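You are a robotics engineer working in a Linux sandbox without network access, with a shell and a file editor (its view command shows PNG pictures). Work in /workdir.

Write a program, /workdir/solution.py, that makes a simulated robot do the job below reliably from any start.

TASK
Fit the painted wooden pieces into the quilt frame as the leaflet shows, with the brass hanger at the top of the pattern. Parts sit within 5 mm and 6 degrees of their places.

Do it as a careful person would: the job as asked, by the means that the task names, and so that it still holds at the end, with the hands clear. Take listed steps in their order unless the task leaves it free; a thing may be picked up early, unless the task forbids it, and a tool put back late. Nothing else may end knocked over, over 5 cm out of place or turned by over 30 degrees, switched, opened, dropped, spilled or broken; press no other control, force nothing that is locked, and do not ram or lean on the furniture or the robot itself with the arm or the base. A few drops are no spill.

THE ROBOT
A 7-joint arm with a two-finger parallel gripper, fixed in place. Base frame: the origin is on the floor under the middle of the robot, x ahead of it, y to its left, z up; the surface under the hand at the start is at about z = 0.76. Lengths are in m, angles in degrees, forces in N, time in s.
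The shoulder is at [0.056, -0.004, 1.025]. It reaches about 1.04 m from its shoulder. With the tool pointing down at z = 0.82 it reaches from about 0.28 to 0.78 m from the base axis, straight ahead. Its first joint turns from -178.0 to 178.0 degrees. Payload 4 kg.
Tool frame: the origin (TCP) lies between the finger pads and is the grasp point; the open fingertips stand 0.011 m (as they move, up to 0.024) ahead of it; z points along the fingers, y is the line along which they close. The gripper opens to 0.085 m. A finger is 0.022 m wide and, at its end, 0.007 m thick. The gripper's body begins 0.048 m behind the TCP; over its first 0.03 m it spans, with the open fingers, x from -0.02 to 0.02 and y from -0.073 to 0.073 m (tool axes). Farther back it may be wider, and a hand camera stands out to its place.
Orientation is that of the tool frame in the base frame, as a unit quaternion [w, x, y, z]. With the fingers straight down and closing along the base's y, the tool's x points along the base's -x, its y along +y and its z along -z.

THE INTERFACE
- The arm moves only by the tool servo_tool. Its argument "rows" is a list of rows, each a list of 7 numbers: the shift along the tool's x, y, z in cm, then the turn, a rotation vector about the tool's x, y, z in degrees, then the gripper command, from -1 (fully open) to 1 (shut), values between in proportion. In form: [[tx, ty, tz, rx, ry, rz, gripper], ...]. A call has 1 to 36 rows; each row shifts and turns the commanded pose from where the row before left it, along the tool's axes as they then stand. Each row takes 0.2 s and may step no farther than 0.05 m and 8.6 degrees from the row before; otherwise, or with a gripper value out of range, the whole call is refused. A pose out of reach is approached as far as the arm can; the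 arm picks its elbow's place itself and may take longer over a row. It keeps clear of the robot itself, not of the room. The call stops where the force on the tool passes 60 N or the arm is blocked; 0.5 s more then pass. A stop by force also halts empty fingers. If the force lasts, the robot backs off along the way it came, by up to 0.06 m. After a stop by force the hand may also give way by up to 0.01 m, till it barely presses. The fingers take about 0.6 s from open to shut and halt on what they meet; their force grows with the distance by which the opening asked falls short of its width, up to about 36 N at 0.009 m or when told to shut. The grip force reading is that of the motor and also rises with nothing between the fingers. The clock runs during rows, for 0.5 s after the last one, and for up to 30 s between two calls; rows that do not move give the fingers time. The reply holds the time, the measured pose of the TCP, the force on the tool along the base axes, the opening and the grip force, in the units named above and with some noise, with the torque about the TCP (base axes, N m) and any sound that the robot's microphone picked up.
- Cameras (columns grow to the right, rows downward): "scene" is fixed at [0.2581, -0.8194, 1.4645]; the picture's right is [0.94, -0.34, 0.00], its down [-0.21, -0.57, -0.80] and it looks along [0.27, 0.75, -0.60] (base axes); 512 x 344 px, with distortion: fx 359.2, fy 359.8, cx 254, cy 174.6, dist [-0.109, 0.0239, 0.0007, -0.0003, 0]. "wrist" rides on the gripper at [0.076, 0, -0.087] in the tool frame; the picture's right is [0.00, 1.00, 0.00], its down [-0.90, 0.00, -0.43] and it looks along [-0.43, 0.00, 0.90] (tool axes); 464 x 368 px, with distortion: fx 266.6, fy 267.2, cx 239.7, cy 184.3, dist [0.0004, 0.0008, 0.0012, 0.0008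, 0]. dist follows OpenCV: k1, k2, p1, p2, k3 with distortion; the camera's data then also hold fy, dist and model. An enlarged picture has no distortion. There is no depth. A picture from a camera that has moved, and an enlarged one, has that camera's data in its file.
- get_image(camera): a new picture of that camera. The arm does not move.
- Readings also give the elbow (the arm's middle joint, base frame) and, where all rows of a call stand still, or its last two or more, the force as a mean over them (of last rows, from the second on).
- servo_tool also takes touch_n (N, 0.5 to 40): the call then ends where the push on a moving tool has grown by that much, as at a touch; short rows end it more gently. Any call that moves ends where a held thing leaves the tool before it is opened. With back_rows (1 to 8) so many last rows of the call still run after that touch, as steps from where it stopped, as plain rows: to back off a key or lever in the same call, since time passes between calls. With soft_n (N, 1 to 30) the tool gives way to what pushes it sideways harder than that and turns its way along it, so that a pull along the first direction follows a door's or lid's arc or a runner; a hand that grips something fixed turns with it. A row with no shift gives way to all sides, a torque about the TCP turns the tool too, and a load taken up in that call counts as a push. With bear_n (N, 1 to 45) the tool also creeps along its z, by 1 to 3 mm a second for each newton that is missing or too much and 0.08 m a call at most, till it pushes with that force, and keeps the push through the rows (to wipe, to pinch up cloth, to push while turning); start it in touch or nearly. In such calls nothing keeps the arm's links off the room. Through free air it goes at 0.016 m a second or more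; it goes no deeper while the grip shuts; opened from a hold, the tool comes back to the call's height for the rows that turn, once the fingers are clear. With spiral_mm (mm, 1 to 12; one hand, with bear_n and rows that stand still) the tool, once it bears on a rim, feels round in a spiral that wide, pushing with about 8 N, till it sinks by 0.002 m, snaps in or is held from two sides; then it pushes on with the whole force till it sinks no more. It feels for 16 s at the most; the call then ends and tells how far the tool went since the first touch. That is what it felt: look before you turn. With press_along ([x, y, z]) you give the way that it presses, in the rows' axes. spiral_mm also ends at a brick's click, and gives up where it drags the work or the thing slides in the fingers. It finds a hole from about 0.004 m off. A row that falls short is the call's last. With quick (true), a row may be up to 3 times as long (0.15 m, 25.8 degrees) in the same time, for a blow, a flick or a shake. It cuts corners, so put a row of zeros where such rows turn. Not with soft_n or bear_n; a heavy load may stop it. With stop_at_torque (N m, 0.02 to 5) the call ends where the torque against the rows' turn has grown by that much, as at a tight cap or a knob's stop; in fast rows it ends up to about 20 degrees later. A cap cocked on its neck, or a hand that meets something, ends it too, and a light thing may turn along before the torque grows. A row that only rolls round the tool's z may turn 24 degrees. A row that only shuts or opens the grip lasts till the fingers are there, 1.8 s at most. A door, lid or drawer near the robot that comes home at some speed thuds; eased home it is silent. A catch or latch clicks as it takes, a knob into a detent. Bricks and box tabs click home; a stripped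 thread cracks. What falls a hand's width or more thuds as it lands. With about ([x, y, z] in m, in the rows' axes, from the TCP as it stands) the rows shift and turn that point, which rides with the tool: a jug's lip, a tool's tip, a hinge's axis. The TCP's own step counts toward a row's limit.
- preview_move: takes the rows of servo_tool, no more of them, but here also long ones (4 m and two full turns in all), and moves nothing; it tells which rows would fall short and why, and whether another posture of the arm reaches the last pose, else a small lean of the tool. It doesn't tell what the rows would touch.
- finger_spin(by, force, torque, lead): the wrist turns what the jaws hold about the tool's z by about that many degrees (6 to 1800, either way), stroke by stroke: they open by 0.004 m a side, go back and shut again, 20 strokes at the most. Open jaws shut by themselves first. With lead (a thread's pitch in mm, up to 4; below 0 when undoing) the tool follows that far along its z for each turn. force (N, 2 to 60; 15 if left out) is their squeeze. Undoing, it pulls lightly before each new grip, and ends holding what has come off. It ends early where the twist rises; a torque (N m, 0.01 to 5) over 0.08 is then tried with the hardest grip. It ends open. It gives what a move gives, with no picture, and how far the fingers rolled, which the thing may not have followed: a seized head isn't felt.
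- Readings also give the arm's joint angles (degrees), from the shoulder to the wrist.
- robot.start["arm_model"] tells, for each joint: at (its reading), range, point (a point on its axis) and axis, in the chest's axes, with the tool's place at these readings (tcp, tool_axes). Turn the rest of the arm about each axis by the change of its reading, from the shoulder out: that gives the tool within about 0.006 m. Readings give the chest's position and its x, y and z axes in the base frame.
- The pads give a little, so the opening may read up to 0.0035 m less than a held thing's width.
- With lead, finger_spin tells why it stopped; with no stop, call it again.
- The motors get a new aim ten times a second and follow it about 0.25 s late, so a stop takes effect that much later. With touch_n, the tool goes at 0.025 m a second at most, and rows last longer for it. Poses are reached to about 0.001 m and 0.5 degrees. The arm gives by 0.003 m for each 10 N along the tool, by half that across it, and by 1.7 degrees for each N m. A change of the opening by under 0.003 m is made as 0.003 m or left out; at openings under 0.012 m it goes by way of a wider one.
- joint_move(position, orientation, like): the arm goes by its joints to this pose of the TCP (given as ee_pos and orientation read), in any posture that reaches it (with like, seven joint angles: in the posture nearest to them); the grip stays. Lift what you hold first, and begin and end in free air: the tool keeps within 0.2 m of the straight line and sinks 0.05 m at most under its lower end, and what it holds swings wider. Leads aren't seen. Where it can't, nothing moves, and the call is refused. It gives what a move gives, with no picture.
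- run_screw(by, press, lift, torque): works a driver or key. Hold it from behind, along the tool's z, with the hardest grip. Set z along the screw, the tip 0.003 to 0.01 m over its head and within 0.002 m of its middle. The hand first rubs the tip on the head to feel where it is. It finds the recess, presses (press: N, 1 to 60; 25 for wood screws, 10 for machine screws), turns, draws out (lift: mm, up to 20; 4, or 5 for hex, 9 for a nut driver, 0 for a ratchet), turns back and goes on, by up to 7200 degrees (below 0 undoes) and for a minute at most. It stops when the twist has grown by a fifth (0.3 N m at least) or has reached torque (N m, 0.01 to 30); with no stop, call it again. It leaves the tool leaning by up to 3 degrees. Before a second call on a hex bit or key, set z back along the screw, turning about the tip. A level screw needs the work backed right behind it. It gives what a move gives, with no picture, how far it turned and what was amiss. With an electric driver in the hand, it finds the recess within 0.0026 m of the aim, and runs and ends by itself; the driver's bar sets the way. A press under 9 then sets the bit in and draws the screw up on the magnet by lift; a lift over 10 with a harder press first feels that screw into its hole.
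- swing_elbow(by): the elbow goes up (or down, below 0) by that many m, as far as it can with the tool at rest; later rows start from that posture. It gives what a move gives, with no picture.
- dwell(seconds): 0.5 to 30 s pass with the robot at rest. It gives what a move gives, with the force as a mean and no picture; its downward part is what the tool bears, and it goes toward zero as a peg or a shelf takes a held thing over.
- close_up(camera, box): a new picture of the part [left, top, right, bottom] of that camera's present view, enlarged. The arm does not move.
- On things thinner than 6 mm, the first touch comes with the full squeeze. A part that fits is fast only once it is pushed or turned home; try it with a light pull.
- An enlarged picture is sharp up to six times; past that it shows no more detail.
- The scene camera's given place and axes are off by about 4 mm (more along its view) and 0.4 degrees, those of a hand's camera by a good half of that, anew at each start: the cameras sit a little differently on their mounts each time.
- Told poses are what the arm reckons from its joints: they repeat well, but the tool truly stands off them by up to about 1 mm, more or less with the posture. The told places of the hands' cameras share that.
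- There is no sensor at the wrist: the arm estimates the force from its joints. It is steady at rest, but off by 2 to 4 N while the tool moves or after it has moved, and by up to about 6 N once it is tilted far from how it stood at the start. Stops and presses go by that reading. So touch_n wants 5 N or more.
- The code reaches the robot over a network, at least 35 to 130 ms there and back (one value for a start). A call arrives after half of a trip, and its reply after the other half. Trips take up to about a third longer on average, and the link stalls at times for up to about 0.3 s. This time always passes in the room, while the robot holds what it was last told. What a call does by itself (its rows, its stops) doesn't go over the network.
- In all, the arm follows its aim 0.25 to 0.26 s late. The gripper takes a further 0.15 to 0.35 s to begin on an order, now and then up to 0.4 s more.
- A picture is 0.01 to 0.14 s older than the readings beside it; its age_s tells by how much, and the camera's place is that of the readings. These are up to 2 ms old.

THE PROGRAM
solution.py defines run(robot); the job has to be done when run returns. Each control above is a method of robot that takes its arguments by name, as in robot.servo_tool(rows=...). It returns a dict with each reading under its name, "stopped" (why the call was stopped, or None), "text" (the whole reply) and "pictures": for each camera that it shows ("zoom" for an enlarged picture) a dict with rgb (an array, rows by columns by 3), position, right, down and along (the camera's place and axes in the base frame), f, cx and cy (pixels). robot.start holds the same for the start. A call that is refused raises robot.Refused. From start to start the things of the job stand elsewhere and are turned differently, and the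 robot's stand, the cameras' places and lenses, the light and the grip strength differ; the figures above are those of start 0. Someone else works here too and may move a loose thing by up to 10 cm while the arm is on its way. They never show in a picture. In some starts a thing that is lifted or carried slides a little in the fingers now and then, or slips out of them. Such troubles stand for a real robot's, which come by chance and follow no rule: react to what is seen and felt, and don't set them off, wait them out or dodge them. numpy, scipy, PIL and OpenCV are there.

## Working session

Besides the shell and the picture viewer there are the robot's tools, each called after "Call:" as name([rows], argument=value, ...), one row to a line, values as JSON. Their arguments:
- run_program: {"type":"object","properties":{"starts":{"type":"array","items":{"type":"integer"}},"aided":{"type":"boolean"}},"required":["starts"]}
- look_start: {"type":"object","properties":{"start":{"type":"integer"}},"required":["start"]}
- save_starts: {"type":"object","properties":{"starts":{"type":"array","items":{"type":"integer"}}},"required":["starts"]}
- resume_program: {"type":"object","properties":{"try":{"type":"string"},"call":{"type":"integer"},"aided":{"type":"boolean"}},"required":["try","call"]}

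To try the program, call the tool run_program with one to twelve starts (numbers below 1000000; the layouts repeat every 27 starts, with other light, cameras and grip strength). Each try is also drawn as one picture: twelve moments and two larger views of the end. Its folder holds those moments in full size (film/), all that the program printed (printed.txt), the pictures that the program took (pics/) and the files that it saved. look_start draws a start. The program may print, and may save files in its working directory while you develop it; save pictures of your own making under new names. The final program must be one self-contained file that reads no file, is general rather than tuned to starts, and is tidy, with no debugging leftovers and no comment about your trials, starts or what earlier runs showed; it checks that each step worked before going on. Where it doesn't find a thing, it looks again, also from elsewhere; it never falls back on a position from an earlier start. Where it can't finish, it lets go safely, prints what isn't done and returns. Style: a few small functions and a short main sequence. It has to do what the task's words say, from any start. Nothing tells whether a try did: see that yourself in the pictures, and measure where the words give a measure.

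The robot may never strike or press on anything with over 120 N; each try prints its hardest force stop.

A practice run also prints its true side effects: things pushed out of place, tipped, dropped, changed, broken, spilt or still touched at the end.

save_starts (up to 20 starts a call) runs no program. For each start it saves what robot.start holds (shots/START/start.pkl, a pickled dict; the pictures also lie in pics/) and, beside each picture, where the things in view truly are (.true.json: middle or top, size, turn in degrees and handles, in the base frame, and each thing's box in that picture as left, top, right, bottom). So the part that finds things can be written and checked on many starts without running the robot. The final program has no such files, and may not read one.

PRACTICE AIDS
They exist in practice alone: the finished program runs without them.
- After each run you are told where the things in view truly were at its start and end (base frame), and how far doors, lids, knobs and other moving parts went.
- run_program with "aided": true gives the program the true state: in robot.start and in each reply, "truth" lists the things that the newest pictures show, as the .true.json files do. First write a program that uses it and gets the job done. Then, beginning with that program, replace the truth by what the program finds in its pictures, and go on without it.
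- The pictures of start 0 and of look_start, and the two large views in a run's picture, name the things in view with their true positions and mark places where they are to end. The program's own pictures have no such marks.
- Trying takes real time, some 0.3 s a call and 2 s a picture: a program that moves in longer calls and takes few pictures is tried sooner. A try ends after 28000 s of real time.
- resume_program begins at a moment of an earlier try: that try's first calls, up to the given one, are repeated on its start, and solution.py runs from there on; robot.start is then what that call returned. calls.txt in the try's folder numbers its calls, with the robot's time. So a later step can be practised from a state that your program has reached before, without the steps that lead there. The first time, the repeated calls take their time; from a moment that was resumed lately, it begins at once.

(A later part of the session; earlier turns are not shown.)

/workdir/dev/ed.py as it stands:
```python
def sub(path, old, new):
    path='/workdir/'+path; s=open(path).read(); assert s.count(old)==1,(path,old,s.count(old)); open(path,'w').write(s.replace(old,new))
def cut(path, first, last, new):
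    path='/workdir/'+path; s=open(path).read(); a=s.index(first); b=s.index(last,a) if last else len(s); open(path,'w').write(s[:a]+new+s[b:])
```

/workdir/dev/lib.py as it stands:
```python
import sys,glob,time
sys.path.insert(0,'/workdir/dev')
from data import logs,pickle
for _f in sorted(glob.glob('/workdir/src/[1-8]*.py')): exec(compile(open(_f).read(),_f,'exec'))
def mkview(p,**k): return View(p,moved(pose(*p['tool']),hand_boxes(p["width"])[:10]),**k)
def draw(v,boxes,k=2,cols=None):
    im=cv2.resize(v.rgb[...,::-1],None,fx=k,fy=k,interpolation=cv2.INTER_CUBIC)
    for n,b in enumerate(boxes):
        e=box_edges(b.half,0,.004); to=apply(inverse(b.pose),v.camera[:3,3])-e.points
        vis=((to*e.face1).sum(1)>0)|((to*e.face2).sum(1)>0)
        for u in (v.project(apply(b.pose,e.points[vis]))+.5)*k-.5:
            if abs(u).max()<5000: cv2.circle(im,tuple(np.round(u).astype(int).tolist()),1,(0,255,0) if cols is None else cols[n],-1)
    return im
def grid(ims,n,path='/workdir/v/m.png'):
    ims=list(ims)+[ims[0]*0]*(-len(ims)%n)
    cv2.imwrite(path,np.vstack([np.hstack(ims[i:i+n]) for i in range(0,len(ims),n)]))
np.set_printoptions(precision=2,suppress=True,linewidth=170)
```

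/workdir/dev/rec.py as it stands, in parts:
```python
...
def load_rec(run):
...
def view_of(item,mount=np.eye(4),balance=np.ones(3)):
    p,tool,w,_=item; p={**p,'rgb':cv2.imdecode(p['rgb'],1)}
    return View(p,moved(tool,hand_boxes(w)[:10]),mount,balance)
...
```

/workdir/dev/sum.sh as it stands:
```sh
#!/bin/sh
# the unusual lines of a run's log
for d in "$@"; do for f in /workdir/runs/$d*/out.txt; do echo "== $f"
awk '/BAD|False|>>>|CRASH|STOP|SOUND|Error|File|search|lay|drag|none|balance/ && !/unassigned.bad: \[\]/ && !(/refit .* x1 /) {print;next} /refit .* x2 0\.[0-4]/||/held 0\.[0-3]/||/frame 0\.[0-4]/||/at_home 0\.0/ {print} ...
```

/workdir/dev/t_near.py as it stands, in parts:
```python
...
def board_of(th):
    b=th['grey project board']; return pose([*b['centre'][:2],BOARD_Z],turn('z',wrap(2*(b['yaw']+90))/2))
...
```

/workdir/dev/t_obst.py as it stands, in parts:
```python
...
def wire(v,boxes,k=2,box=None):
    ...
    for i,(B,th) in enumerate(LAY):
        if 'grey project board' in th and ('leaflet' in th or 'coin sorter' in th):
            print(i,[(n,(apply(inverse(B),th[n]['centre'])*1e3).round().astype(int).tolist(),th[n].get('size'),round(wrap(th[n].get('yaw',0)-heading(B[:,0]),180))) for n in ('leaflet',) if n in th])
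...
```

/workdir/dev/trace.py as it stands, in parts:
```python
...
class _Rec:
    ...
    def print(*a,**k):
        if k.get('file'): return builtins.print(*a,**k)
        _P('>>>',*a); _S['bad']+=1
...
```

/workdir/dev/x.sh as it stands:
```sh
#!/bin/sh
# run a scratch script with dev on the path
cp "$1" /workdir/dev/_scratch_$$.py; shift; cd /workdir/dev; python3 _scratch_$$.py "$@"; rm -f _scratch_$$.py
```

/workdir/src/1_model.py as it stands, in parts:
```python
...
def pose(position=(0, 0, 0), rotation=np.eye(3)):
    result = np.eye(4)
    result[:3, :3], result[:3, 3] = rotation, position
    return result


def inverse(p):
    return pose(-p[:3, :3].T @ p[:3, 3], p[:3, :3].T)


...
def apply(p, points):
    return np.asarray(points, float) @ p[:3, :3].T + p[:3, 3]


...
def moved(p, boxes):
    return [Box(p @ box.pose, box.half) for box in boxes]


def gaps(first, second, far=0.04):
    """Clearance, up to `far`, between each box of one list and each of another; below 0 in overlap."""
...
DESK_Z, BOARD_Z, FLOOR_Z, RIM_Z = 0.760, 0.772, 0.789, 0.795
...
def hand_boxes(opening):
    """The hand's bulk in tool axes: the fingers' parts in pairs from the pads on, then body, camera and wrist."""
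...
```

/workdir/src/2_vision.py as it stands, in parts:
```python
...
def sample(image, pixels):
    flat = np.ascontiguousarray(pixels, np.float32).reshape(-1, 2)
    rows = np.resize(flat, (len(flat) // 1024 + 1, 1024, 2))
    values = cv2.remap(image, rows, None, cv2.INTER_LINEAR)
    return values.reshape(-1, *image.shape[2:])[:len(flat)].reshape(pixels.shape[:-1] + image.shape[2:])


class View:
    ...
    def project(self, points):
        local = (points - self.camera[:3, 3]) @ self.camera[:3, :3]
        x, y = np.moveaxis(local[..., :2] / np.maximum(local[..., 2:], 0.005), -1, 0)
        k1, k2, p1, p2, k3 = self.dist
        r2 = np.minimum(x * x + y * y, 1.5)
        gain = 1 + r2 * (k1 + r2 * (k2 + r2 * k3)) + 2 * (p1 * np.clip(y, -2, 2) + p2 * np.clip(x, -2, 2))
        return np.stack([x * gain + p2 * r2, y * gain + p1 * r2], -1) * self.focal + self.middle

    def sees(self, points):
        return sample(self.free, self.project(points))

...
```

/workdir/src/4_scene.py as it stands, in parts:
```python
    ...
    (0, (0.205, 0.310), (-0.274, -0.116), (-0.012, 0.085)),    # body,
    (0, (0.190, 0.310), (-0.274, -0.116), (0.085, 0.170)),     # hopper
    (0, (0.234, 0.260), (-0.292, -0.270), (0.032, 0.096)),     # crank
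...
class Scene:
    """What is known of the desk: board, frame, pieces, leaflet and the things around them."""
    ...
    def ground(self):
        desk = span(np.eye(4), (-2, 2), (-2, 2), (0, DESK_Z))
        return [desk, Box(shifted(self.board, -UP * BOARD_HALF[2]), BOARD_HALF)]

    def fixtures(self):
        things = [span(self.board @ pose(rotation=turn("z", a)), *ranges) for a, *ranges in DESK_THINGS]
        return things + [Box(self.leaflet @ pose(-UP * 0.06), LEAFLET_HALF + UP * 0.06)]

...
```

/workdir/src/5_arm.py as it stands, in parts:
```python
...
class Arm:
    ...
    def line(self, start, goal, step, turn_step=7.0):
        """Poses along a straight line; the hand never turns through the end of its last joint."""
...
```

```bash
cd /workdir; N=60 W=150 dev/sum.sh 018; cat /tmp/p1.txt
```

```text
== /workdir/runs/018_start1/out.txt
[ 20   31s]   balance [0.973, 1.004, 1.023] 
[ 41   78s]    STOP stopped in row 6: the held thing left the tool; the commanded pose is now t [0.6, 1.0, 1.2] 0.0
[ 41   78s] >>> long brown strip: it has slipped out of the fingers
[ 47   85s]   refit long brown strip x2 0.00 err[ 21.5 -47.4  -3. ] yaw5.0 tilt 0.0/2 BAD misfit 87.6 
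[ 47   85s]   search long brown strip 0.69 0.27 0.19 err[ 0.1 -0.2  0. ] yaw-0.2 tilt 3.5/2 
[ 51   90s] PLAN long brown strip: lay w26 lean3 mis0 tw-40 -> lean0 left0 
[105  160s] PLAN long blue strip: lay w26 lean0 mis0 tw-87 -> lean0 left0 
[105  160s] PLAN long blue strip: lay w26 lean0 mis0 tw-87 -> lean0 left0 (2.3s)
[109  166s]   refit short blue strip x2 0.43 err[250.5  95.5   4.5] yaw69.2 tilt 0.0/8 BAD misfit 99.0 
[109  166s] PLAN long blue strip: lay w26 lean0 mis0 tw-87 -> lean0 left0 
[132  201s] PLAN short brown strip: lay w26 lean37 mis12 tw116 -> lean35 left0 
[165  252s]    STOP stopped in row 3: the held thing left the tool; the commanded pose is now t [-0.6, 1.0, 0.4] 0.0
[165  252s] >>> short brown strip: it has slipped out of the fingers
[202  301s]   refit short cream strip x2 0.45 err[ 44.9 625.6  -0. ] yaw-89.9 tilt 0.0/0 BAD misfit 99.0 
[202  301s] PLAN long cream strip: lay w26 lean25 mis0 tw-49 -> lean25 left0 
[225  338s]   refit short cream strip x2 0.46 err[ 77.2 120.9  -0. ] yaw-14.6 tilt 0.0/0 BAD misfit 99.0 
[319  466s] PLAN short blue strip: lay w26 lean2 mis0 tw36 -> lean8 left0 
[384  555s]    STOP stopped in row 3: the held thing left the tool; the commanded pose is now t [1.8, 0.3, 1.2] 0.0
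[384  555s] >>> long orange strip: it has slipped out of the fingers
[390  564s]   refit long orange strip x2 0.01 err[19.3 36.8  2.8] yaw-0.3 tilt 90.0/0 BAD misfit 99.0 
[390  564s]   search long orange strip 0.85 0.21 0.12 err[-0.6 -0.   0.8] yaw-0.2 tilt 0.4/0 
[394  568s]   refit short orange strip x2 0.42 err[146.8  19.   12.5] yaw-21.3 tilt 0.0/0 BAD misfit 99.0 
[413  596s]    STOP stopped in row 3: the force on the tool changed by as much as was asked; th [-0.6, 1.4, 2.5] 0.0256
[456  657s] PLAN long teal strip: lay w78 lean16 mis0 tw-13 -> lean16 left0 
[511  732s] PLAN short teal strip: lay w26 lean16 mis0 tw-19 -> lean0 left0 
[544  779s]    STOP stopped in row 4: the held thing left the tool; the commanded pose is now t [1.0, -0.2, -0.5] 0.0
[544  779s] >>> short teal strip: it has slipped out of the fingers
[550  785s]   refit short teal strip x2 0.01 err[ 0.4 72.4 12.8] yaw84.8 tilt 90.0/90 BAD misfit 99.0 
[550  785s]   search short teal strip 0.71 0.31 0.26 err[-0.1 -0.9 -0.2] yaw0.1 tilt 90.0/90 
[554  790s] PLAN short teal strip: lay w52 lean16 mis0 tw-58 -> lean54 left20 
[609  875s] PLAN long yellow strip: lay w26 lean19 mis0 tw67 -> lean0 left0 
[663  948s] PLAN short yellow strip: lay w26 lean25 mis0 tw-43 -> lean25 left0 
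[748 1072s] >>> All pieces are in place.
== /workdir/runs/018_start5/out.txt
[ 18   28s]   balance [0.997, 1.014, 0.989] 
[ 30   61s] PLAN long cream strip: lay w26 lean20 mis12 tw-48 -> lean16 left0 
[ 30   61s] PLAN long cream strip: lay w26 lean20 mis12 tw-48 -> lean16 left0 (2.1s)
[ 34   67s]   refit short cream strip x2 0.44 err[ 32.7 666.8  -0. ] yaw-12.4 tilt 0.0/0 BAD misfit 99.0 
[ 34   67s] PLAN long cream strip: lay w26 lean20 mis12 tw-48 -> lean16 left0 
[ 90  142s] PLAN long blue strip: lay w26 lean0 mis0 tw-75 -> lean0 left0 
[ 90  142s] PLAN long blue strip: lay w26 lean0 mis0 tw-75 -> lean0 left0 (3.6s)
[ 94  149s] PLAN long blue strip: lay w26 lean0 mis0 tw-75 -> lean0 left0 
[108  174s]    STOP stopped in row 9: the force on the tool changed by as much as was asked; th [1.9, -0.1, 3.2] 0.0255
[118  188s] PLAN short brown strip: lay w26 lean12 mis12 tw-72 -> lean0 left0 
[124  199s]    STOP stopped in row 7: the force on the tool changed by as much as was asked; th [-2.7, -1.0, 2.1] 0.0416
[125  200s]    STOP stopped in row 3: the force on the tool changed by as much as was asked; th [-2.2, 1.4, 3.7] 0.0416
[125  200s] >>> short brown strip: the fingers met something on the way down
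[133  212s] PLAN short brown strip: lay w26 lean12 mis12 tw-74 -> lean0 left0 (2.3s)
[141  227s] >>> short brown strip: the fingers didn't close on its faces
[162  253s]   balance [1.0, 1.015, 0.987] 
[162  253s]   frame 0.46 moved [-0.1 -0.1] 0.62 
[170  268s]   search short brown strip 0.40 0.20 0.16 err[1. 1. 0.] yaw-1.2 tilt 0.0/0 
[170  268s]   search long teal strip 0.42 0.28 0.28 err[0.5 0.7 0.5] yaw-0.6 tilt 0.0/0 
[170  268s]   search long yellow strip 0.39 0.25 0.18 err[0.8 0.9 0.5] yaw-0.9 tilt 0.0/0 
[174  285s]   refit short brown strip x2 0.51 err[ 0.2  1.4 -0.2] yaw-0.7 tilt 6.0/0 BAD misfit 99.0 
[174  285s] PLAN short brown strip: drag w0 lean42 mis0 tw11 by [-43.2  12.6   0. ] (3.7s)
[192  314s]   refit short brown strip x2 0.01 err[-37.1  10.2   0. ] yaw-1.8 tilt 0.0/0 BAD misfit 99.0 
[192  314s]   search short brown strip 0.62 0.24 0.20 err[ 0.5  0.7 -0.8] yaw-0.6 tilt 0.2/0 
[196  319s]   refit short brown strip x2 0.53 err[-0.1  1.2 -1.1] yaw-0.6 tilt 5.6/0 BAD misfit 99.0 
[196  319s] PLAN short brown strip: drag w0 lean56 mis0 tw41 by [-31.1  32.5   0. ] (4.1s)
[213  351s]   refit short brown strip x2 0.02 err[-25.4  35.2   0. ] yaw-0.4 tilt 0.0/0 BAD misfit 99.0 
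[213  351s]   search short brown strip 0.65 0.21 0.20 err[0.4 0.8 0. ] yaw-0.4 tilt 0.0/0 
[218  357s] PLAN short brown strip: drag w0 lean21 mis0 tw-44 by [-43.2  12.6   0. ] (5.4s)
[224  371s]    STOP stopped in row 5: the force on the tool changed by as much as was asked; th [-0.1, 1.3, 3.1] 0.0
[225  374s]    STOP stopped in row 8: the force on the tool changed by as much as was asked; th [-1.8, 0.3, 2.6] 0.0
[234  388s]   refit short brown strip x2 0.01 err[-36.9  11.6   0. ] yaw-1.7 tilt 0.0/0 BAD misfit 99.0 
[234  388s]   search short brown strip 0.64 0.27 0.20 err[0.8 0.8 0. ] yaw-0.5 tilt 0.0/0 
[238  392s]   refit short brown strip x2 0.47 err[ 0.5  1.3 -0.6] yaw-0.7 tilt 4.6/0 misfit 99.0 
[238  392s] PLAN short brown strip: drag w0 lean21 mis0 tw-59 by [-43.2  12.6   0. ] (5.3s)
[244  407s]    STOP stopped in row 6: the force on the tool changed by as much as was asked; th [-0.6, -0.9, 3.8] 0.0
[245  409s]    STOP stopped in row 6: the force on the tool changed by as much as was asked; th [-0.3, 1.0, 1.7] 0.0
[254  423s]   refit short brown strip x2 0.01 err[-36.8  11.9   0. ] yaw-1.7 tilt 0.0/0 BAD misfit 99.0 
[254  423s]   search short brown strip 0.63 0.20 0.14 err[0.7 0.8 0. ] yaw-0.5 tilt 0.0/0 
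[258  428s] PLAN short brown strip: drag w0 lean21 mis0 tw-74 by [-43.2  12.6   0. ] (5.3s)
[274  459s]   refit short brown strip x2 0.01 err[-36.9   9.9   0. ] yaw-1.8 tilt 0.0/0 BAD misfit 99.0 
[274  459s]   search short brown strip 0.65 0.26 0.20 err[0.7 0.7 0. ] yaw-0.5 tilt 0.0/0 
[278  464s] PLAN short brown strip: drag w0 lean21 mis0 tw74 by [-43.2  12.6   0. ] (5.5s)
[284  480s]    STOP stopped in row 6: the force on the tool changed by as much as was asked; th [-4.1, -0.1, 5.3] 0.0
[285  481s]    STOP stopped in row 5: the force on the tool changed by as much as was asked; th [-1.6, 0.2, 1.7] 0.0
[294  496s]   refit short brown strip x2 0.01 err[-36.7  11.5   0. ] yaw-1.7 tilt 0.0/0 BAD misfit 99.0 
[294  496s]   search short brown strip 0.65 0.29 0.20 err[ 0.6  0.8 -0.3] yaw-0.6 tilt 0.4/0 
[298  501s]   refit short brown strip x2 0.43 err[ 0.8  1.  -0.7] yaw-0.6 tilt 1.2/0 misfit 99.0 
[298  501s] PLAN short brown strip: drag w0 lean21 mis0 tw-90 by [-43.2  12.6   0. ] (5.9s)
[304  516s]    STOP stopped in row 5: the force on the tool changed by as much as was asked; th [-2.5, -0.1, 2.8] 0.0
[305  519s]    STOP stopped in row 7: the force on the tool changed by as much as was asked; th [-2.6, 2.3, 2.1] 0.0
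[314  534s]   refit short brown strip x2 0.01 err[-37.4  11.8   0. ] yaw-2.2 tilt 0.0/0 BAD misfit 99.0 
[314  534s]   search short brown strip 0.66 0.20 0.19 err[0.5 1.  0. ] yaw-0.5 tilt 0.0/0 
[318  538s]   refit short brown strip x2 0.57 err[ 0.2  1.2 -0.4] yaw-0.8 tilt 6.3/0 BAD misfit 99.0 
[318  538s] PLAN short brown strip: drag w0 lean56 mis0 tw-24 by [-43.2  12.6   0. ] (5.2s)
[322  550s] >>> short brown strip: it no longer lies where it was seen
[330  562s]   refit short brown strip x2 0.45 err[ 0.4  1.1 -0.7] yaw-0.7 tilt 4.5/0 misfit 99.0 
[330  562s] PLAN short brown strip: drag w0 lean21 mis0 tw90 by [-43.2  12.6   0. ] (5.5s)
[346  595s]   refit short brown strip x2 0.01 err[-37.2  11.8   0. ] yaw-1.9 tilt 0.0/0 BAD misfit 99.0 
[346  595s]   search short brown strip 0.60 0.28 0.19 err[0.7 0.5 0. ] yaw-0.6 tilt 0.0/0 
== /workdir/runs/018_start8/out.txt
[ 18   30s]   balance [0.986, 1.01, 1.005] 
[ 61  106s] PLAN short brown strip: lay w26 lean37 mis12 tw121 -> lean35 left0 
[ 75  135s]    STOP stopped in row 8: the force on the tool changed by as much as was asked; th [-1.4, -0.1, 2.3] 0.0264
[117  192s]   refit short cream strip x2 0.40 err[ 68.  764.5   6. ] yaw1.1 tilt 0.0/38 BAD misfit 99.0 
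[148  233s] PLAN short cream strip: lay w26 lean28 mis12 tw34 -> lean16 left0 
[161  254s]    STOP stopped in row 9: the force on the tool changed by as much as was asked; th [1.4, 0.6, 1.7] 0.026
[203  313s]   refit short blue strip x2 0.42 err[148.6 132.5   0.5] yaw16.2 tilt 0.0/0 BAD misfit 99.0 
[265  404s]   refit short orange strip x2 0.41 err[110.6  -9.    2.5] yaw-56.8 tilt 0.0/15 BAD misfit 99.0 
[297  449s] PLAN short orange strip: lay w26 lean8 mis0 tw-15 -> lean16 left0 
[347  517s]   HOME short orange strip False at_home 0.30 paint 0.96 err[-0.7  0.2  0.5] yaw-0.1 tilt 0.0/0 
[347  517s] >>> short orange strip: it isn't seen at its place
[452  669s] PLAN short yellow strip: lay w26 lean16 mis0 tw-38 -> lean16 left0 
[538  799s] >>> All pieces are in place.
0 short brown strip  w26 lean12 mis12 tw-74 -> lean0 left0/0 drop0 room6 2.6s
1 long blue strip BLOCKER w26 lean0 mis0 tw-88 -> lean0 left0/0 drop-0 room39 2.5s
4 long blue strip BLOCKER w26 lean0 mis0 tw-59 -> lean0 left0/0 drop0 room40 2.4s
9 short brown strip  w26 lean12 mis12 tw-78 -> lean0 left0/0 drop0 room6 4.0s
10 long blue strip BLOCKER w26 lean0 mis0 tw-82 -> lean0 left0/0 drop0 room40 1.7s
11 long blue strip BLOCKER w26 lean0 mis0 tw-85 -> lean0 left0/0 drop-0 room40 2.4s
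12 short brown strip  w26 lean12 mis12 tw-80 -> lean0 left0/0 drop-0 room6 2.5s
14 long blue strip BLOCKER w26 lean0 mis0 tw-74 -> lean0 left0/0 drop0 room40 2.1s
15 long blue strip BLOCKER w26 lean0 mis0 tw-76 -> lean0 left0/0 drop0 room40 2.0s
16 long blue strip BLOCKER w26 lean0 mis0 tw-77 -> lean0 left0/0 drop0 room40 1.8s
18 short brown strip  w26 lean12 mis12 tw-77 -> lean0 left0/0 drop0 room6 2.6s
19 long blue strip BLOCKER w26 lean0 mis0 tw-80 -> lean0 left0/0 drop0 room40 2.3s
24 long blue strip BLOCKER w26 lean0 mis0 tw-81 -> lean0 left0/0 drop0 room40 3.9s
26 long blue strip BLOCKER w26 lean0 mis0 tw-73 -> lean0 left0/0 drop0 room40 2.9s
```

```bash
cd /workdir
cat > /tmp/a.py <<'E'
from t_obst import *
from rec import *
def tool_of(q):
    w,x,y,z=q['orientation']; return pose(q['ee_pos'],Rotation.from_quat([x,y,z,w]).as_matrix())
for run,calls in (('018_start5',(123,124,125,139,140,141,223,224,225,226,227)),('016_start1',(68,81,145))):
    start,rec,P=load_rec(run); th=P[max(c for c in P if c<calls[0])][3]; B=board_of(th); sc=Scene(B); Bi=inverse(B)
    for c in calls:
        n,k,q=rec[c-1]; T=tool_of(q); G=gaps(moved(T,hand_boxes(q['gripper_width'])),sc.fixtures()+sc.ground())
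        o=np.argsort(G.ravel())[:4]
        print(run,c,n,len(k.get('rows',[])),'tcp',(Bi@T)[:3,3]*1e3,'z',(Bi@T)[:3,2],'x',(Bi@T)[:3,0],'w',q['gripper_width'],'F',q['force'],'T',q['torque'],[(*map(int,divmod(j,G.shape[1])),round(G.ravel()[j]*1e3,1)) for j in o])
    print({n:(apply(Bi,th[n]['centre'])*1e3).round(1).tolist() for n in ('short brown strip','coin sorter','coin tube rack')})
start,rec,P=load_rec('018_start5'); ims=[]
print([c for c in P if 115<c<235])
for c in [c for c in P if 119<c<124 or 136<c<142 or 218<c<225][:3]:
    it=P[c]; v=view_of(it); ims.append(wire(v,Scene(board_of(it[3])).fixtures()[:5],1.4))
grid(ims,3)
E
dev/x.sh /tmp/a.py
```

```text
018_start5 123 servo_tool 2 tcp [ 113.87 -229.27   60.5 ] z [ 0.21  0.   -0.98] x [ 0. -1. -0.] w 0.0416 F [0.5, -0.4, 2.4] T [0.08, 0.09, -0.07] [(5, 2, np.float64(16.8)), (9, 4, np.float64(19.2)), (9, 2, np.float64(21.0)), (3, 2, np.float64(26.8))]
018_start5 124 servo_tool 7 tcp [ 118.4  -229.91   36.5 ] z [ 0.22  0.   -0.98] x [ 0.01 -1.   -0.  ] w 0.0416 F [-2.7, -1.0, 2.1] T [0.3, -0.38, 0.11] [(0, 13, np.float64(8.7)), (2, 13, np.float64(11.3)), (9, 2, np.float64(12.1)), (5, 2, np.float64(12.5))]
018_start5 125 servo_tool 4 tcp [ 118.51 -230.3    35.5 ] z [ 0.21 -0.   -0.98] x [-0. -1.  0.] w 0.0416 F [-2.2, 1.4, 3.7] T [-0.05, -0.24, 0.03] [(0, 13, np.float64(7.8)), (2, 13, np.float64(10.5)), (9, 2, np.float64(11.4)), (5, 2, np.float64(12.3))]
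018_start5 139 servo_tool 7 tcp [ 119.1  -207.17   31.1 ] z [ 0.22  0.   -0.97] x [ 0. -1.  0.] w 0.0421 F [-4.5, -0.6, 4.7] T [0.16, -0.49, 0.06] [(0, 13, np.float64(3.2)), (2, 13, np.float64(5.8)), (1, 1, np.float64(7.4)), (9, 2, np.float64(10.5))]
018_start5 140 servo_tool 3 tcp [ 122.4  -206.95   36.8 ] z [ 0.22 -0.   -0.98] x [ 0. -1.  0.] w 0.0 F [0.3, -0.3, 8.6] T [-0.02, 0.0, -0.01] [(0, 13, np.float64(11.8)), (1, 13, np.float64(13.4)), (9, 4, np.float64(13.9)), (2, 13, np.float64(14.4))]
018_start5 141 servo_tool 3 tcp [ 119.5  -207.16   32.9 ] z [ 0.22  0.   -0.98] x [ 0.01 -1.   -0.  ] w 0.0412 F [-4.4, -0.1, 0.6] T [0.13, -0.34, 0.01] [(0, 13, np.float64(5.1)), (2, 13, np.float64(7.7)), (1, 1, np.float64(8.8)), (9, 2, np.float64(10.3))]
018_start5 223 servo_tool 2 tcp [ 129.28 -209.32   68.2 ] z [ 0.36 -0.09 -0.93] x [ 0.46 -0.85  0.26] w 0.0 F [-0.2, -0.6, 3.1] T [0.26, 0.09, 0.02] [(9, 4, np.float64(20.7)), (5, 2, np.float64(22.3)), (14, 4, np.float64(24.7)), (3, 2, np.float64(26.9))]
018_start5 224 servo_tool 6 tcp [ 136.05 -211.08   54.  ] z [ 0.37 -0.08 -0.93] x [ 0.46 -0.85  0.26] w 0.0 F [-0.1, 1.3, 3.1] T [0.03, 0.14, -0.04] [(9, 4, np.float64(14.2)), (5, 2, np.float64(15.6)), (9, 2, np.float64(18.9)), (14, 4, np.float64(19.7))]
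018_start5 225 servo_tool 18 tcp [ 136.55 -210.96   49.1 ] z [ 0.37 -0.08 -0.92] x [ 0.47 -0.84  0.26] w 0.0 F [-1.8, 0.3, 2.6] T [0.09, -0.02, 0.08] [(9, 4, np.float64(14.4)), (5, 2, np.float64(15.3)), (9, 2, np.float64(17.0)), (1, 1, np.float64(18.4))]
018_start5 226 servo_tool 15 tcp [  96.46 -200.56   38.1 ] z [ 0.36 -0.09 -0.93] x [ 0.46 -0.85  0.26] w 0.0 F [1.7, 0.2, 1.3] T [0.23, 0.1, -0.13] [(0, 13, np.float64(11.0)), (1, 13, np.float64(13.0)), (2, 13, np.float64(13.9)), (3, 13, np.float64(17.5))]
018_start5 227 servo_tool 3 tcp [  97.25 -200.33   46.7 ] z [ 0.36 -0.09 -0.93] x [ 0.46 -0.85  0.26] w 0.0 F [-1.3, 0.3, 0.4] T [0.12, -0.29, -0.23] [(0, 13, np.float64(19.6)), (1, 13, np.float64(21.6)), (2, 13, np.float64(22.5)), (3, 13, np.float64(26.1))]
{'short brown strip': [124.3, -206.8, 7.0], 'coin sorter': [236.9, -192.9, 78.0], 'coin tube rack': [191.9, -193.4, 32.0]}
016_start1 68 servo_tool 7 tcp [ 114.1 -207.2   46.6] z [ 0.21 -0.   -0.98] x [-0. -1. -0.] w 0.0419 F [0.3, 0.3, 0.5] T [-0.08, 0.06, -0.01] [(5, 2, np.float64(16.5)), (9, 2, np.float64(18.0)), (0, 13, np.float64(19.0)), (9, 4, np.float64(19.5))]
016_start1 81 servo_tool 7 tcp [ 114.5 -207.9   43.4] z [ 0.21 -0.   -0.98] x [-0. -1. -0.] w 0.0416 F [-0.8, 1.0, 0.3] T [-0.11, 0.0, 0.07] [(0, 13, np.float64(15.9)), (5, 2, np.float64(16.1)), (9, 2, np.float64(16.7)), (2, 13, np.float64(18.6))]
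016_start1 145 servo_tool 7 tcp [ 115.7 -208.2   30.6] z [ 0.22 -0.   -0.98] x [ 0. -1.  0.] w 0.0413 F [-3.3, 1.6, 1.9] T [-0.21, -0.31, 0.01] [(0, 13, np.float64(2.8)), (2, 13, np.float64(5.4)), (1, 1, np.float64(7.4)), (3, 1, np.float64(11.4))]
{'short brown strip': [122.0, -208.0, 7.0], 'coin sorter': [235.0, -195.0, 78.0], 'coin tube rack': [190.0, -195.0, 32.0]}
[116, 118, 122, 131, 133, 137, 147, 149, 151, 154, 156, 158, 160, 162, 165, 167, 170, 172, 174, 178, 190, 192, 194, 196, 200, 211, 213, 216, 218, 222, 232, 234]
```

View /workdir/v/m.png

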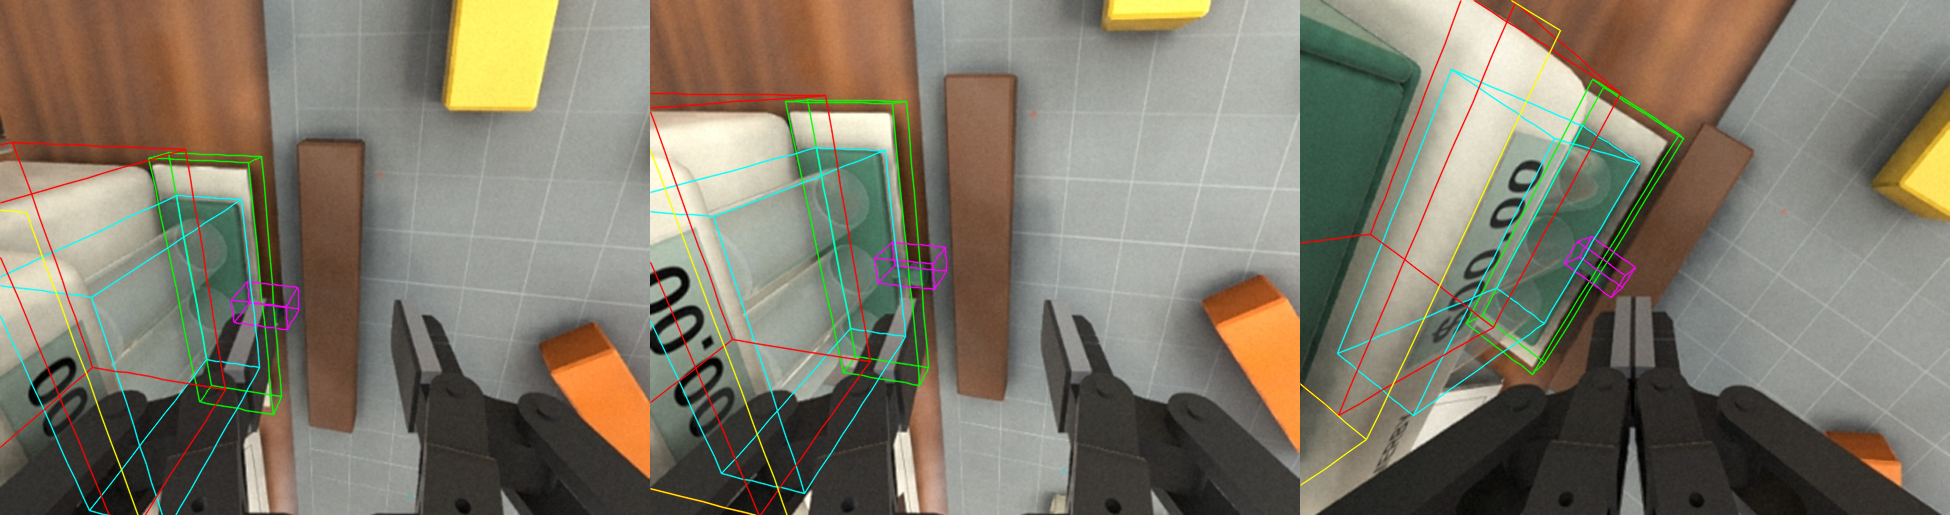

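```bash
cd /workdir && cat > /tmp/a.py <<'E'
from t_obst import *
from rec import *
ims=[];seen=[]
def add(v,B,S):
    c=apply(S,[.18,-.25,.11]); e=apply(inverse(S),v.camera[:3,3]); u=v.project(c)
    if v.sees(c[None])[0]<.5 or not (50<u[0]<410 and 40<u[1]<300) or e[1]>-.28 or any(np.linalg.norm(e-s)<.08 for s in seen): return
    # side plane of the sorter, y=-0.269
    x,z=np.meshgrid(np.arange(.14,.32,.0004),np.arange(.19,-.02,-.0004)); P=apply(S,np.dstack([x,0*x-.269,z]))
    im=sample(v.rgb,v.project(P))[...,::-1].copy()
    for t in np.arange(.14,.32,.02): cv2.line(im,(int((t-.14)/.0004),0),(int((t-.14)/.0004),999),(0,255,0),1); cv2.putText(im,f'{t*1e3:.0f}',(int((t-.14)/.0004)+2,12),0,.4,(0,0,255))
    for t in np.arange(0,.19,.02): cv2.line(im,(0,int((.19-t)/.0004)),(999,int((.19-t)/.0004)),(0,255,0),1); cv2.putText(im,f'{t*1e3:.0f}',(2,int((.19-t)/.0004)-2),0,.4,(0,0,255))
    seen.append(e); ims.append((e[1],im)); print(e)
for run in ('018_start1','018_start8','018_start5','015'):
    start,rec,P=load_rec(run)
    for c,it in P.items():
        if 'grey project board' in it[3] and 'coin sorter' in it[3]:
            B=board_of(it[3]); S=B@pose([*(apply(inverse(B),it[3]['coin sorter']['centre'])[:2]-[.235,-.195]),0]); add(view_of(it),B,S)
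grid([im for _,im in sorted(ims,key=lambda a:a[0])[:3]],3)
E
dev/x.sh /tmp/a.py && echo ok
```

```text
[ 0.14 -0.34  0.34]
[ 0.09 -0.28  0.17]
ok
```

View /workdir/v/m.png

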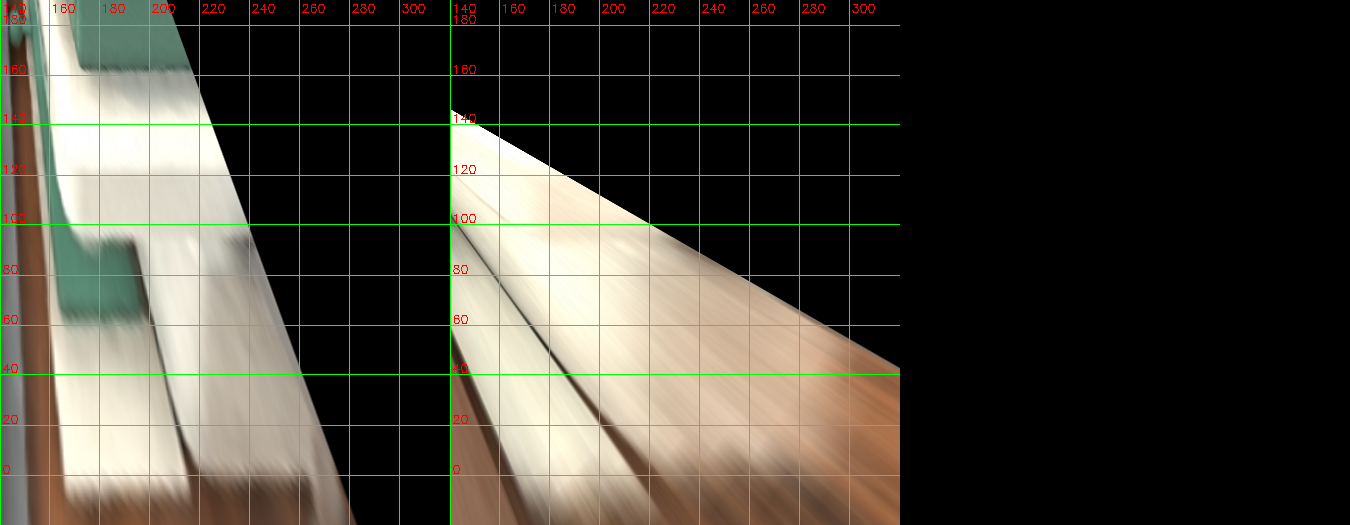

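```bash
cd /workdir && cat > /tmp/b.py <<'E'
from ed import *
sub('src/4_scene.py','(0, (0.190, 0.310), (-0.274, -0.116), (0.085, 0.170)),     # hopper','(0, (0.164, 0.310), (-0.272, -0.118), (0.088, 0.170)),     # head,')
E
dev/x.sh /tmp/b.py; cat > /tmp/a.py <<'E'
from t_obst import *
from rec import *
def tool_of(q):
    w,x,y,z=q['orientation']; return pose(q['ee_pos'],Rotation.from_quat([x,y,z,w]).as_matrix())
for run in ('018_start5','016_start1','018_start1','018_start8','015','016_start8'):
    start,rec,P=load_rec(run); th=P[[c for c in P if c>30][0]][3]; B=board_of(th); Bi=inverse(B)
    S=B@pose([*(apply(Bi,th['coin sorter']['centre'])[:2]-[.235,-.195]),0]); F=Scene(S).fixtures()[:9]; out=[]
    for c,(n,k,q) in enumerate(rec,1):
        if n!='servo_tool': continue
        T=tool_of(q); G=gaps(moved(T,hand_boxes(q['gripper_width'])),F)
        if G.min()<.004: out.append(f"{c}:{G.min()*1e3:.1f}{tuple(map(int,divmod(G.argmin(),G.shape[1])))}{'STOP' if q['stopped'] else ''} F{np.linalg.norm(q['force']):.0f}")
    print(run,' | '.join(out[:22]))
start,rec,P=load_rec('018_start5')
for c in range(179,186): n,k,q=rec[c-1]; print(c,n,len(k.get('rows',[])),q.get('ee_pos'),q.get('force'),round(1e3*(min(map(underside,moved(tool_of(q),hand_boxes(0)[:2])))-BOARD_Z),1))
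E
dev/x.sh /tmp/a.py
```

```text
018_start5 120:3.8(9, 4) F2 | 121:-1.0(9, 4) F2 | 123:-4.9(9, 4) F2 | 124:-8.5(9, 4)STOP F4 | 125:-9.1(9, 4)STOP F5 | 126:-8.9(9, 4) F5 | 127:-1.6(9, 4) F1 | 135:3.7(9, 4) F2 | 136:-1.5(9, 4) F2 | 138:-5.1(9, 4) F1 | 139:-8.8(9, 4) F7 | 140:-10.2(9, 4) F9 | 141:-9.6(9, 4) F4 | 142:-9.6(9, 4) F4 | 143:-1.8(9, 4) F1 | 144:3.9(9, 4) F1 | 180:3.4(14, 4) F3 | 181:2.9(14, 4) F1 | 221:-0.9(9, 4) F2 | 223:-3.4(9, 4) F3 | 224:-9.9(9, 4)STOP F3 | 225:-9.7(9, 4)STOP F3
016_start1 65:-0.3(9, 4) F1 | 67:-3.2(9, 4) F1 | 68:-6.5(9, 4)STOP F1 | 78:-0.4(9, 4) F1 | 80:-3.9(9, 4) F1 | 81:-7.4(9, 4)STOP F1 | 82:3.5(9, 4) F1 | 142:-0.5(9, 4) F2 | 144:-3.3(9, 4) F1 | 145:-7.6(9, 4) F4 | 146:-8.5(9, 4) F3 | 147:-8.3(9, 4) F2
018_start1 138:-6.0(8, 4) F3 | 139:-5.7(8, 4) F2 | 140:-6.3(8, 4) F1 | 158:2.2(8, 4) F2 | 159:0.5(8, 4) F1 | 161:-0.6(8, 4) F1 | 162:0.1(8, 4) F1 | 163:1.3(8, 4) F2 | 164:1.0(8, 4) F2 | 173:2.9(8, 4) F2 | 174:1.7(8, 4) F1 | 176:0.5(8, 4) F1 | 177:1.1(8, 4) F1 | 178:2.4(8, 4) F1 | 179:2.5(8, 4) F1 | 227:0.8(8, 4) F1 | 228:-1.1(8, 4) F1 | 230:-2.3(8, 4) F2 | 231:-2.5(8, 4) F2 | 232:-1.2(8, 4) F2 | 233:-1.4(8, 4) F1 | 234:2.7(8, 4) F1
018_start8 67:-5.3(8, 4) F4 | 68:-6.1(8, 4) F4 | 69:-5.6(8, 4) F1
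015 63:-1.5(9, 4) F1 | 65:-4.3(9, 4) F1 | 66:-8.3(9, 4) F5 | 67:-9.0(9, 4) F4 | 68:-8.8(9, 4) F4
016_start8 64:0.0(9, 4) F1 | 66:-2.4(9, 4) F2 | 67:-7.6(9, 4) F6 | 68:-8.3(9, 4) F2 | 69:-8.0(9, 4) F1
179 servo_tool 2 [0.749, -0.2134, 0.8383] [0.6, 0.1, 1.5] 39.8
180 servo_tool 6 [0.7707, -0.2087, 0.819] [1.1, 1.9, 1.8] 20.5
181 servo_tool 7 [0.7703, -0.2086, 0.8124] [-0.6, -0.6, 1.0] 13.9
182 servo_tool 16 [0.7269, -0.1967, 0.813] [-0.6, 1.3, -0.1] 14.5
183 servo_tool 3 [0.7268, -0.1967, 0.8206] [1.2, 0.8, 1.9] 22.1
184 servo_tool 4 [0.6965, -0.2048, 0.854] [0.9, 1.9, 0.7] 55.5
185 servo_tool 2 [0.6976, -0.2042, 0.8774] [1.2, 0.0, -0.2] 78.9
```

```bash
cd /workdir; for s in 5 1 8; do grep -E "mount|leaflet" runs/018_start$s/out.txt | head -2| cut -c1-120; done; grep -E "frame" runs/018_start5/out.txt | cut -c1-70 | head -8; grep -A6 -B5 "HOME short orange strip False" runs/018_start8/out.txt | cut -c1-150; grep -hE "held|insert" runs/018_start1/out.txt | cut -c1-130 | paste - - | cut -c1-200
```

```text
[ 26   42s]   mount [ 0.8 -1.2 -0.2] [ 0.  0. -0.] 
[ 26   42s]   leaflet [274.2 114.1 120.5] err [ 3.3  1.7 -0.5] 
[ 27   44s]   mount [0.8 0.7 0.1] [-0.  0.  0.] 
[ 27   44s]   leaflet [281.4 129.6 120.5] err [ 1.8 -0.  -0.5] 
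[ 26   45s]   mount [ 0.1 -0.1 -0.8] [0.1 0.  0. ] 
[ 26   45s]   leaflet [283.1 126.  120.5] err [ 0.8  0.1 -0.5] 
[ 26   42s]   frame 0.81 moved [ 1.8 -0.8] -0.72 
[ 70  118s]   frame 0.85 moved [-0.2  0.3] -0.06 
[ 85  135s]   frame 0.84 moved [ 0.5 -0.2] 0.03 
[162  253s]   frame 0.46 moved [-0.1 -0.1] 0.62 
[170  268s]   frame 0.79 moved [-0.2  0. ] -0.65 
[373  639s]   frame 0.56 moved [-0.1  0. ] 0.65 
[381  654s]   frame 0.79 moved [0.2 0.1] -0.60 
[483  864s]   frame 0.82 moved [0.  0.3] 0.00 
[332  499s]   frame 0.80 moved [-0.5  0.6] -0.06 
[332  499s]   held 0.76 change [-0.2  0.2 -0. ] [ 0. -0.  0.] err[ 0.3 -1.  -0.2] yaw-0.3 tilt 0.2/1 
[341  511s]   insert True -0.3,-0.4,0.4 0.0,-0.5,-2.5
[347  517s]   frame 0.80 moved [0.  0.1] 0.01 
[347  517s]   refit short orange strip x1 0.45 err[-3.6 -2.3  9.3] yaw-5.5 tilt 16.2/0 BAD misfit 21.9 
[347  517s]   HOME short orange strip False at_home 0.30 paint 0.96 err[-0.7  0.2  0.5] yaw-0.1 tilt 0.0/0 
[347  517s] >>> short orange strip: it isn't seen at its place
[353  526s]   refit short orange strip x2 0.65 err[-0.6 -1.   0.5] yaw-0.7 tilt 0.0/0 misfit 1.4 
[353  526s]   refit short orange strip x2 0.65 err[-0.6 -1.   0.5] yaw-0.7 tilt 0.0/0 misfit 1.4 
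[353  526s]   HOME short orange strip True at_home 0.60 paint 0.99 err[-0.7  0.2  0.5] yaw-0.1 tilt 0.0/0 
[357  531s]   refit long teal strip x2 0.62 err[-1.4 -0.1  0.5] yaw0.1 tilt 0.0/0 misfit 99.0 
[357  531s] PLAN long teal strip: seat w26 lean0 mis0 tw-68 
[ 41   78s]    STOP stopped in row 6: the held thing left the tool; the commanded pose is now t [0.6, 1.0, 1.2] 0.0	[ 85  136s]   held 0.73 change [0.  0.4 0. ] [ 0.  -0.  -0.1] err[ 0.7 -1.3  0.4] ya
[ 94  146s]   insert True 0.4,0.7,0.0 0.4,0.6,-2.8	[165  252s]    STOP stopped in row 3: the held thing left the tool; the commanded pose is now t [-0.6, 1.0, 0.4] 0.0
[182  277s]   held 0.69 change [0.  0.3 0. ] [0. 0. 0.] err[ 0.8 -0.6  0.6] yaw-0.1 tilt 0.3/1 	[191  288s]   insert True -0.5,0.9,-0.2 -0.4,0.7,-2.8
[236  354s]   held 0.85 change [-0.2  0.3 -0. ] [ 0.  -0.  -0.2] err[ 0.5 -0.3  0.4] yaw0.4 tilt 0.1/0 	[245  365s]   insert True -0.3,-0.8,-0.2 0.0,-0.9,-2.7
[267  399s]   held 0.75 change [0.2 0.5 0. ] [0. 0. 0.] err[ 0.9 -0.2  1.4] yaw-0.0 tilt 0.3/0 	[276  410s]   insert True -0.0,-0.9,-0.6 0.1,-0.6,-3.5
[299  440s]   held 0.77 change [ 0.1  0.3 -0. ] [ 0.  -0.  -0.1] err[ 0.4 -0.6 -0.6] yaw-0.3 tilt 0.4/1 	[308  451s]   insert True -0.3,0.8,-1.0 -0.4,0.7,-4.0
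[354  514s]   held 0.59 change [-0.1  0.3  0. ] [0. 0. 0.] err[ 1.1 -0.6  0.2] yaw0.1 tilt 0.2/0 	[363  525s]   insert True -0.2,0.6,-0.3 -0.1,0.5,-3.1
[384  555s]    STOP stopped in row 3: the held thing left the tool; the commanded pose is now t [1.8, 0.3, 1.2] 0.0	[405  585s]   held 0.78 change [-0.2  0.5 -0. ] [ 0.  -0.  -0.1] err[ 0.3 -0.3  0.9]
[414  597s]   insert True 0.2,-1.0,-0.8 0.1,-1.0,-3.8	[436  630s]   held 0.78 change [-1.2  0.5  3.9] [ 0.  -1.3  0.1] err[-0.  -0.6 -1.4] yaw-0.1 tilt 1.4/0 
[445  642s]   insert True -0.1,-0.2,0.8 0.0,-0.2,-2.1	[491  707s]   held 0.63 change [-0.3  0.3 -0. ] [ 0. -0.  0.] err[ 0.8 -1.2  0.3] yaw0.3 tilt 0.0/0 
[500  719s]   insert True -0.0,0.5,-0.3 0.1,0.3,-3.2	[544  779s]    STOP stopped in row 4: the held thing left the tool; the commanded pose is now t [1.0, -0.2, -0.5] 0.0
[588  846s]   held 0.61 change [0.1 0.4 0. ] [0.  0.  0.1] err[ 0.7 -0.2  0.7] yaw0.1 tilt 0.4/0 	[597  859s]   insert True 0.1,0.2,-0.6 0.1,0.3,-3.6
[643  923s]   held 0.72 change [-0.3  0.2 -0. ] [ 0. -0.  0.] err[-0.5 -1.   0.2] yaw0.2 tilt 0.4/1 	[652  935s]   insert True -0.5,-0.7,0.2 -0.3,-0.7,-2.7
[697 1000s]   held 0.55 change [-0.2  0.4 -0. ] [-0.  -0.   0.1] err[ 0.2  0.8 -0.6] yaw0.3 tilt 0.2/0 	[706 1012s]   insert True -0.0,-0.9,0.2 -0.0,-0.7,-2.7
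[728 1044s]   held 0.68 change [-0.1  0.2 -0. ] [ 0. -0.  0.] err[ 0.1 -1.   0. ] yaw-0.1 tilt 0.2/0 	[737 1056s]   insert True -0.0,-0.1,-0.2 0.1,-0.2,-3.2
```

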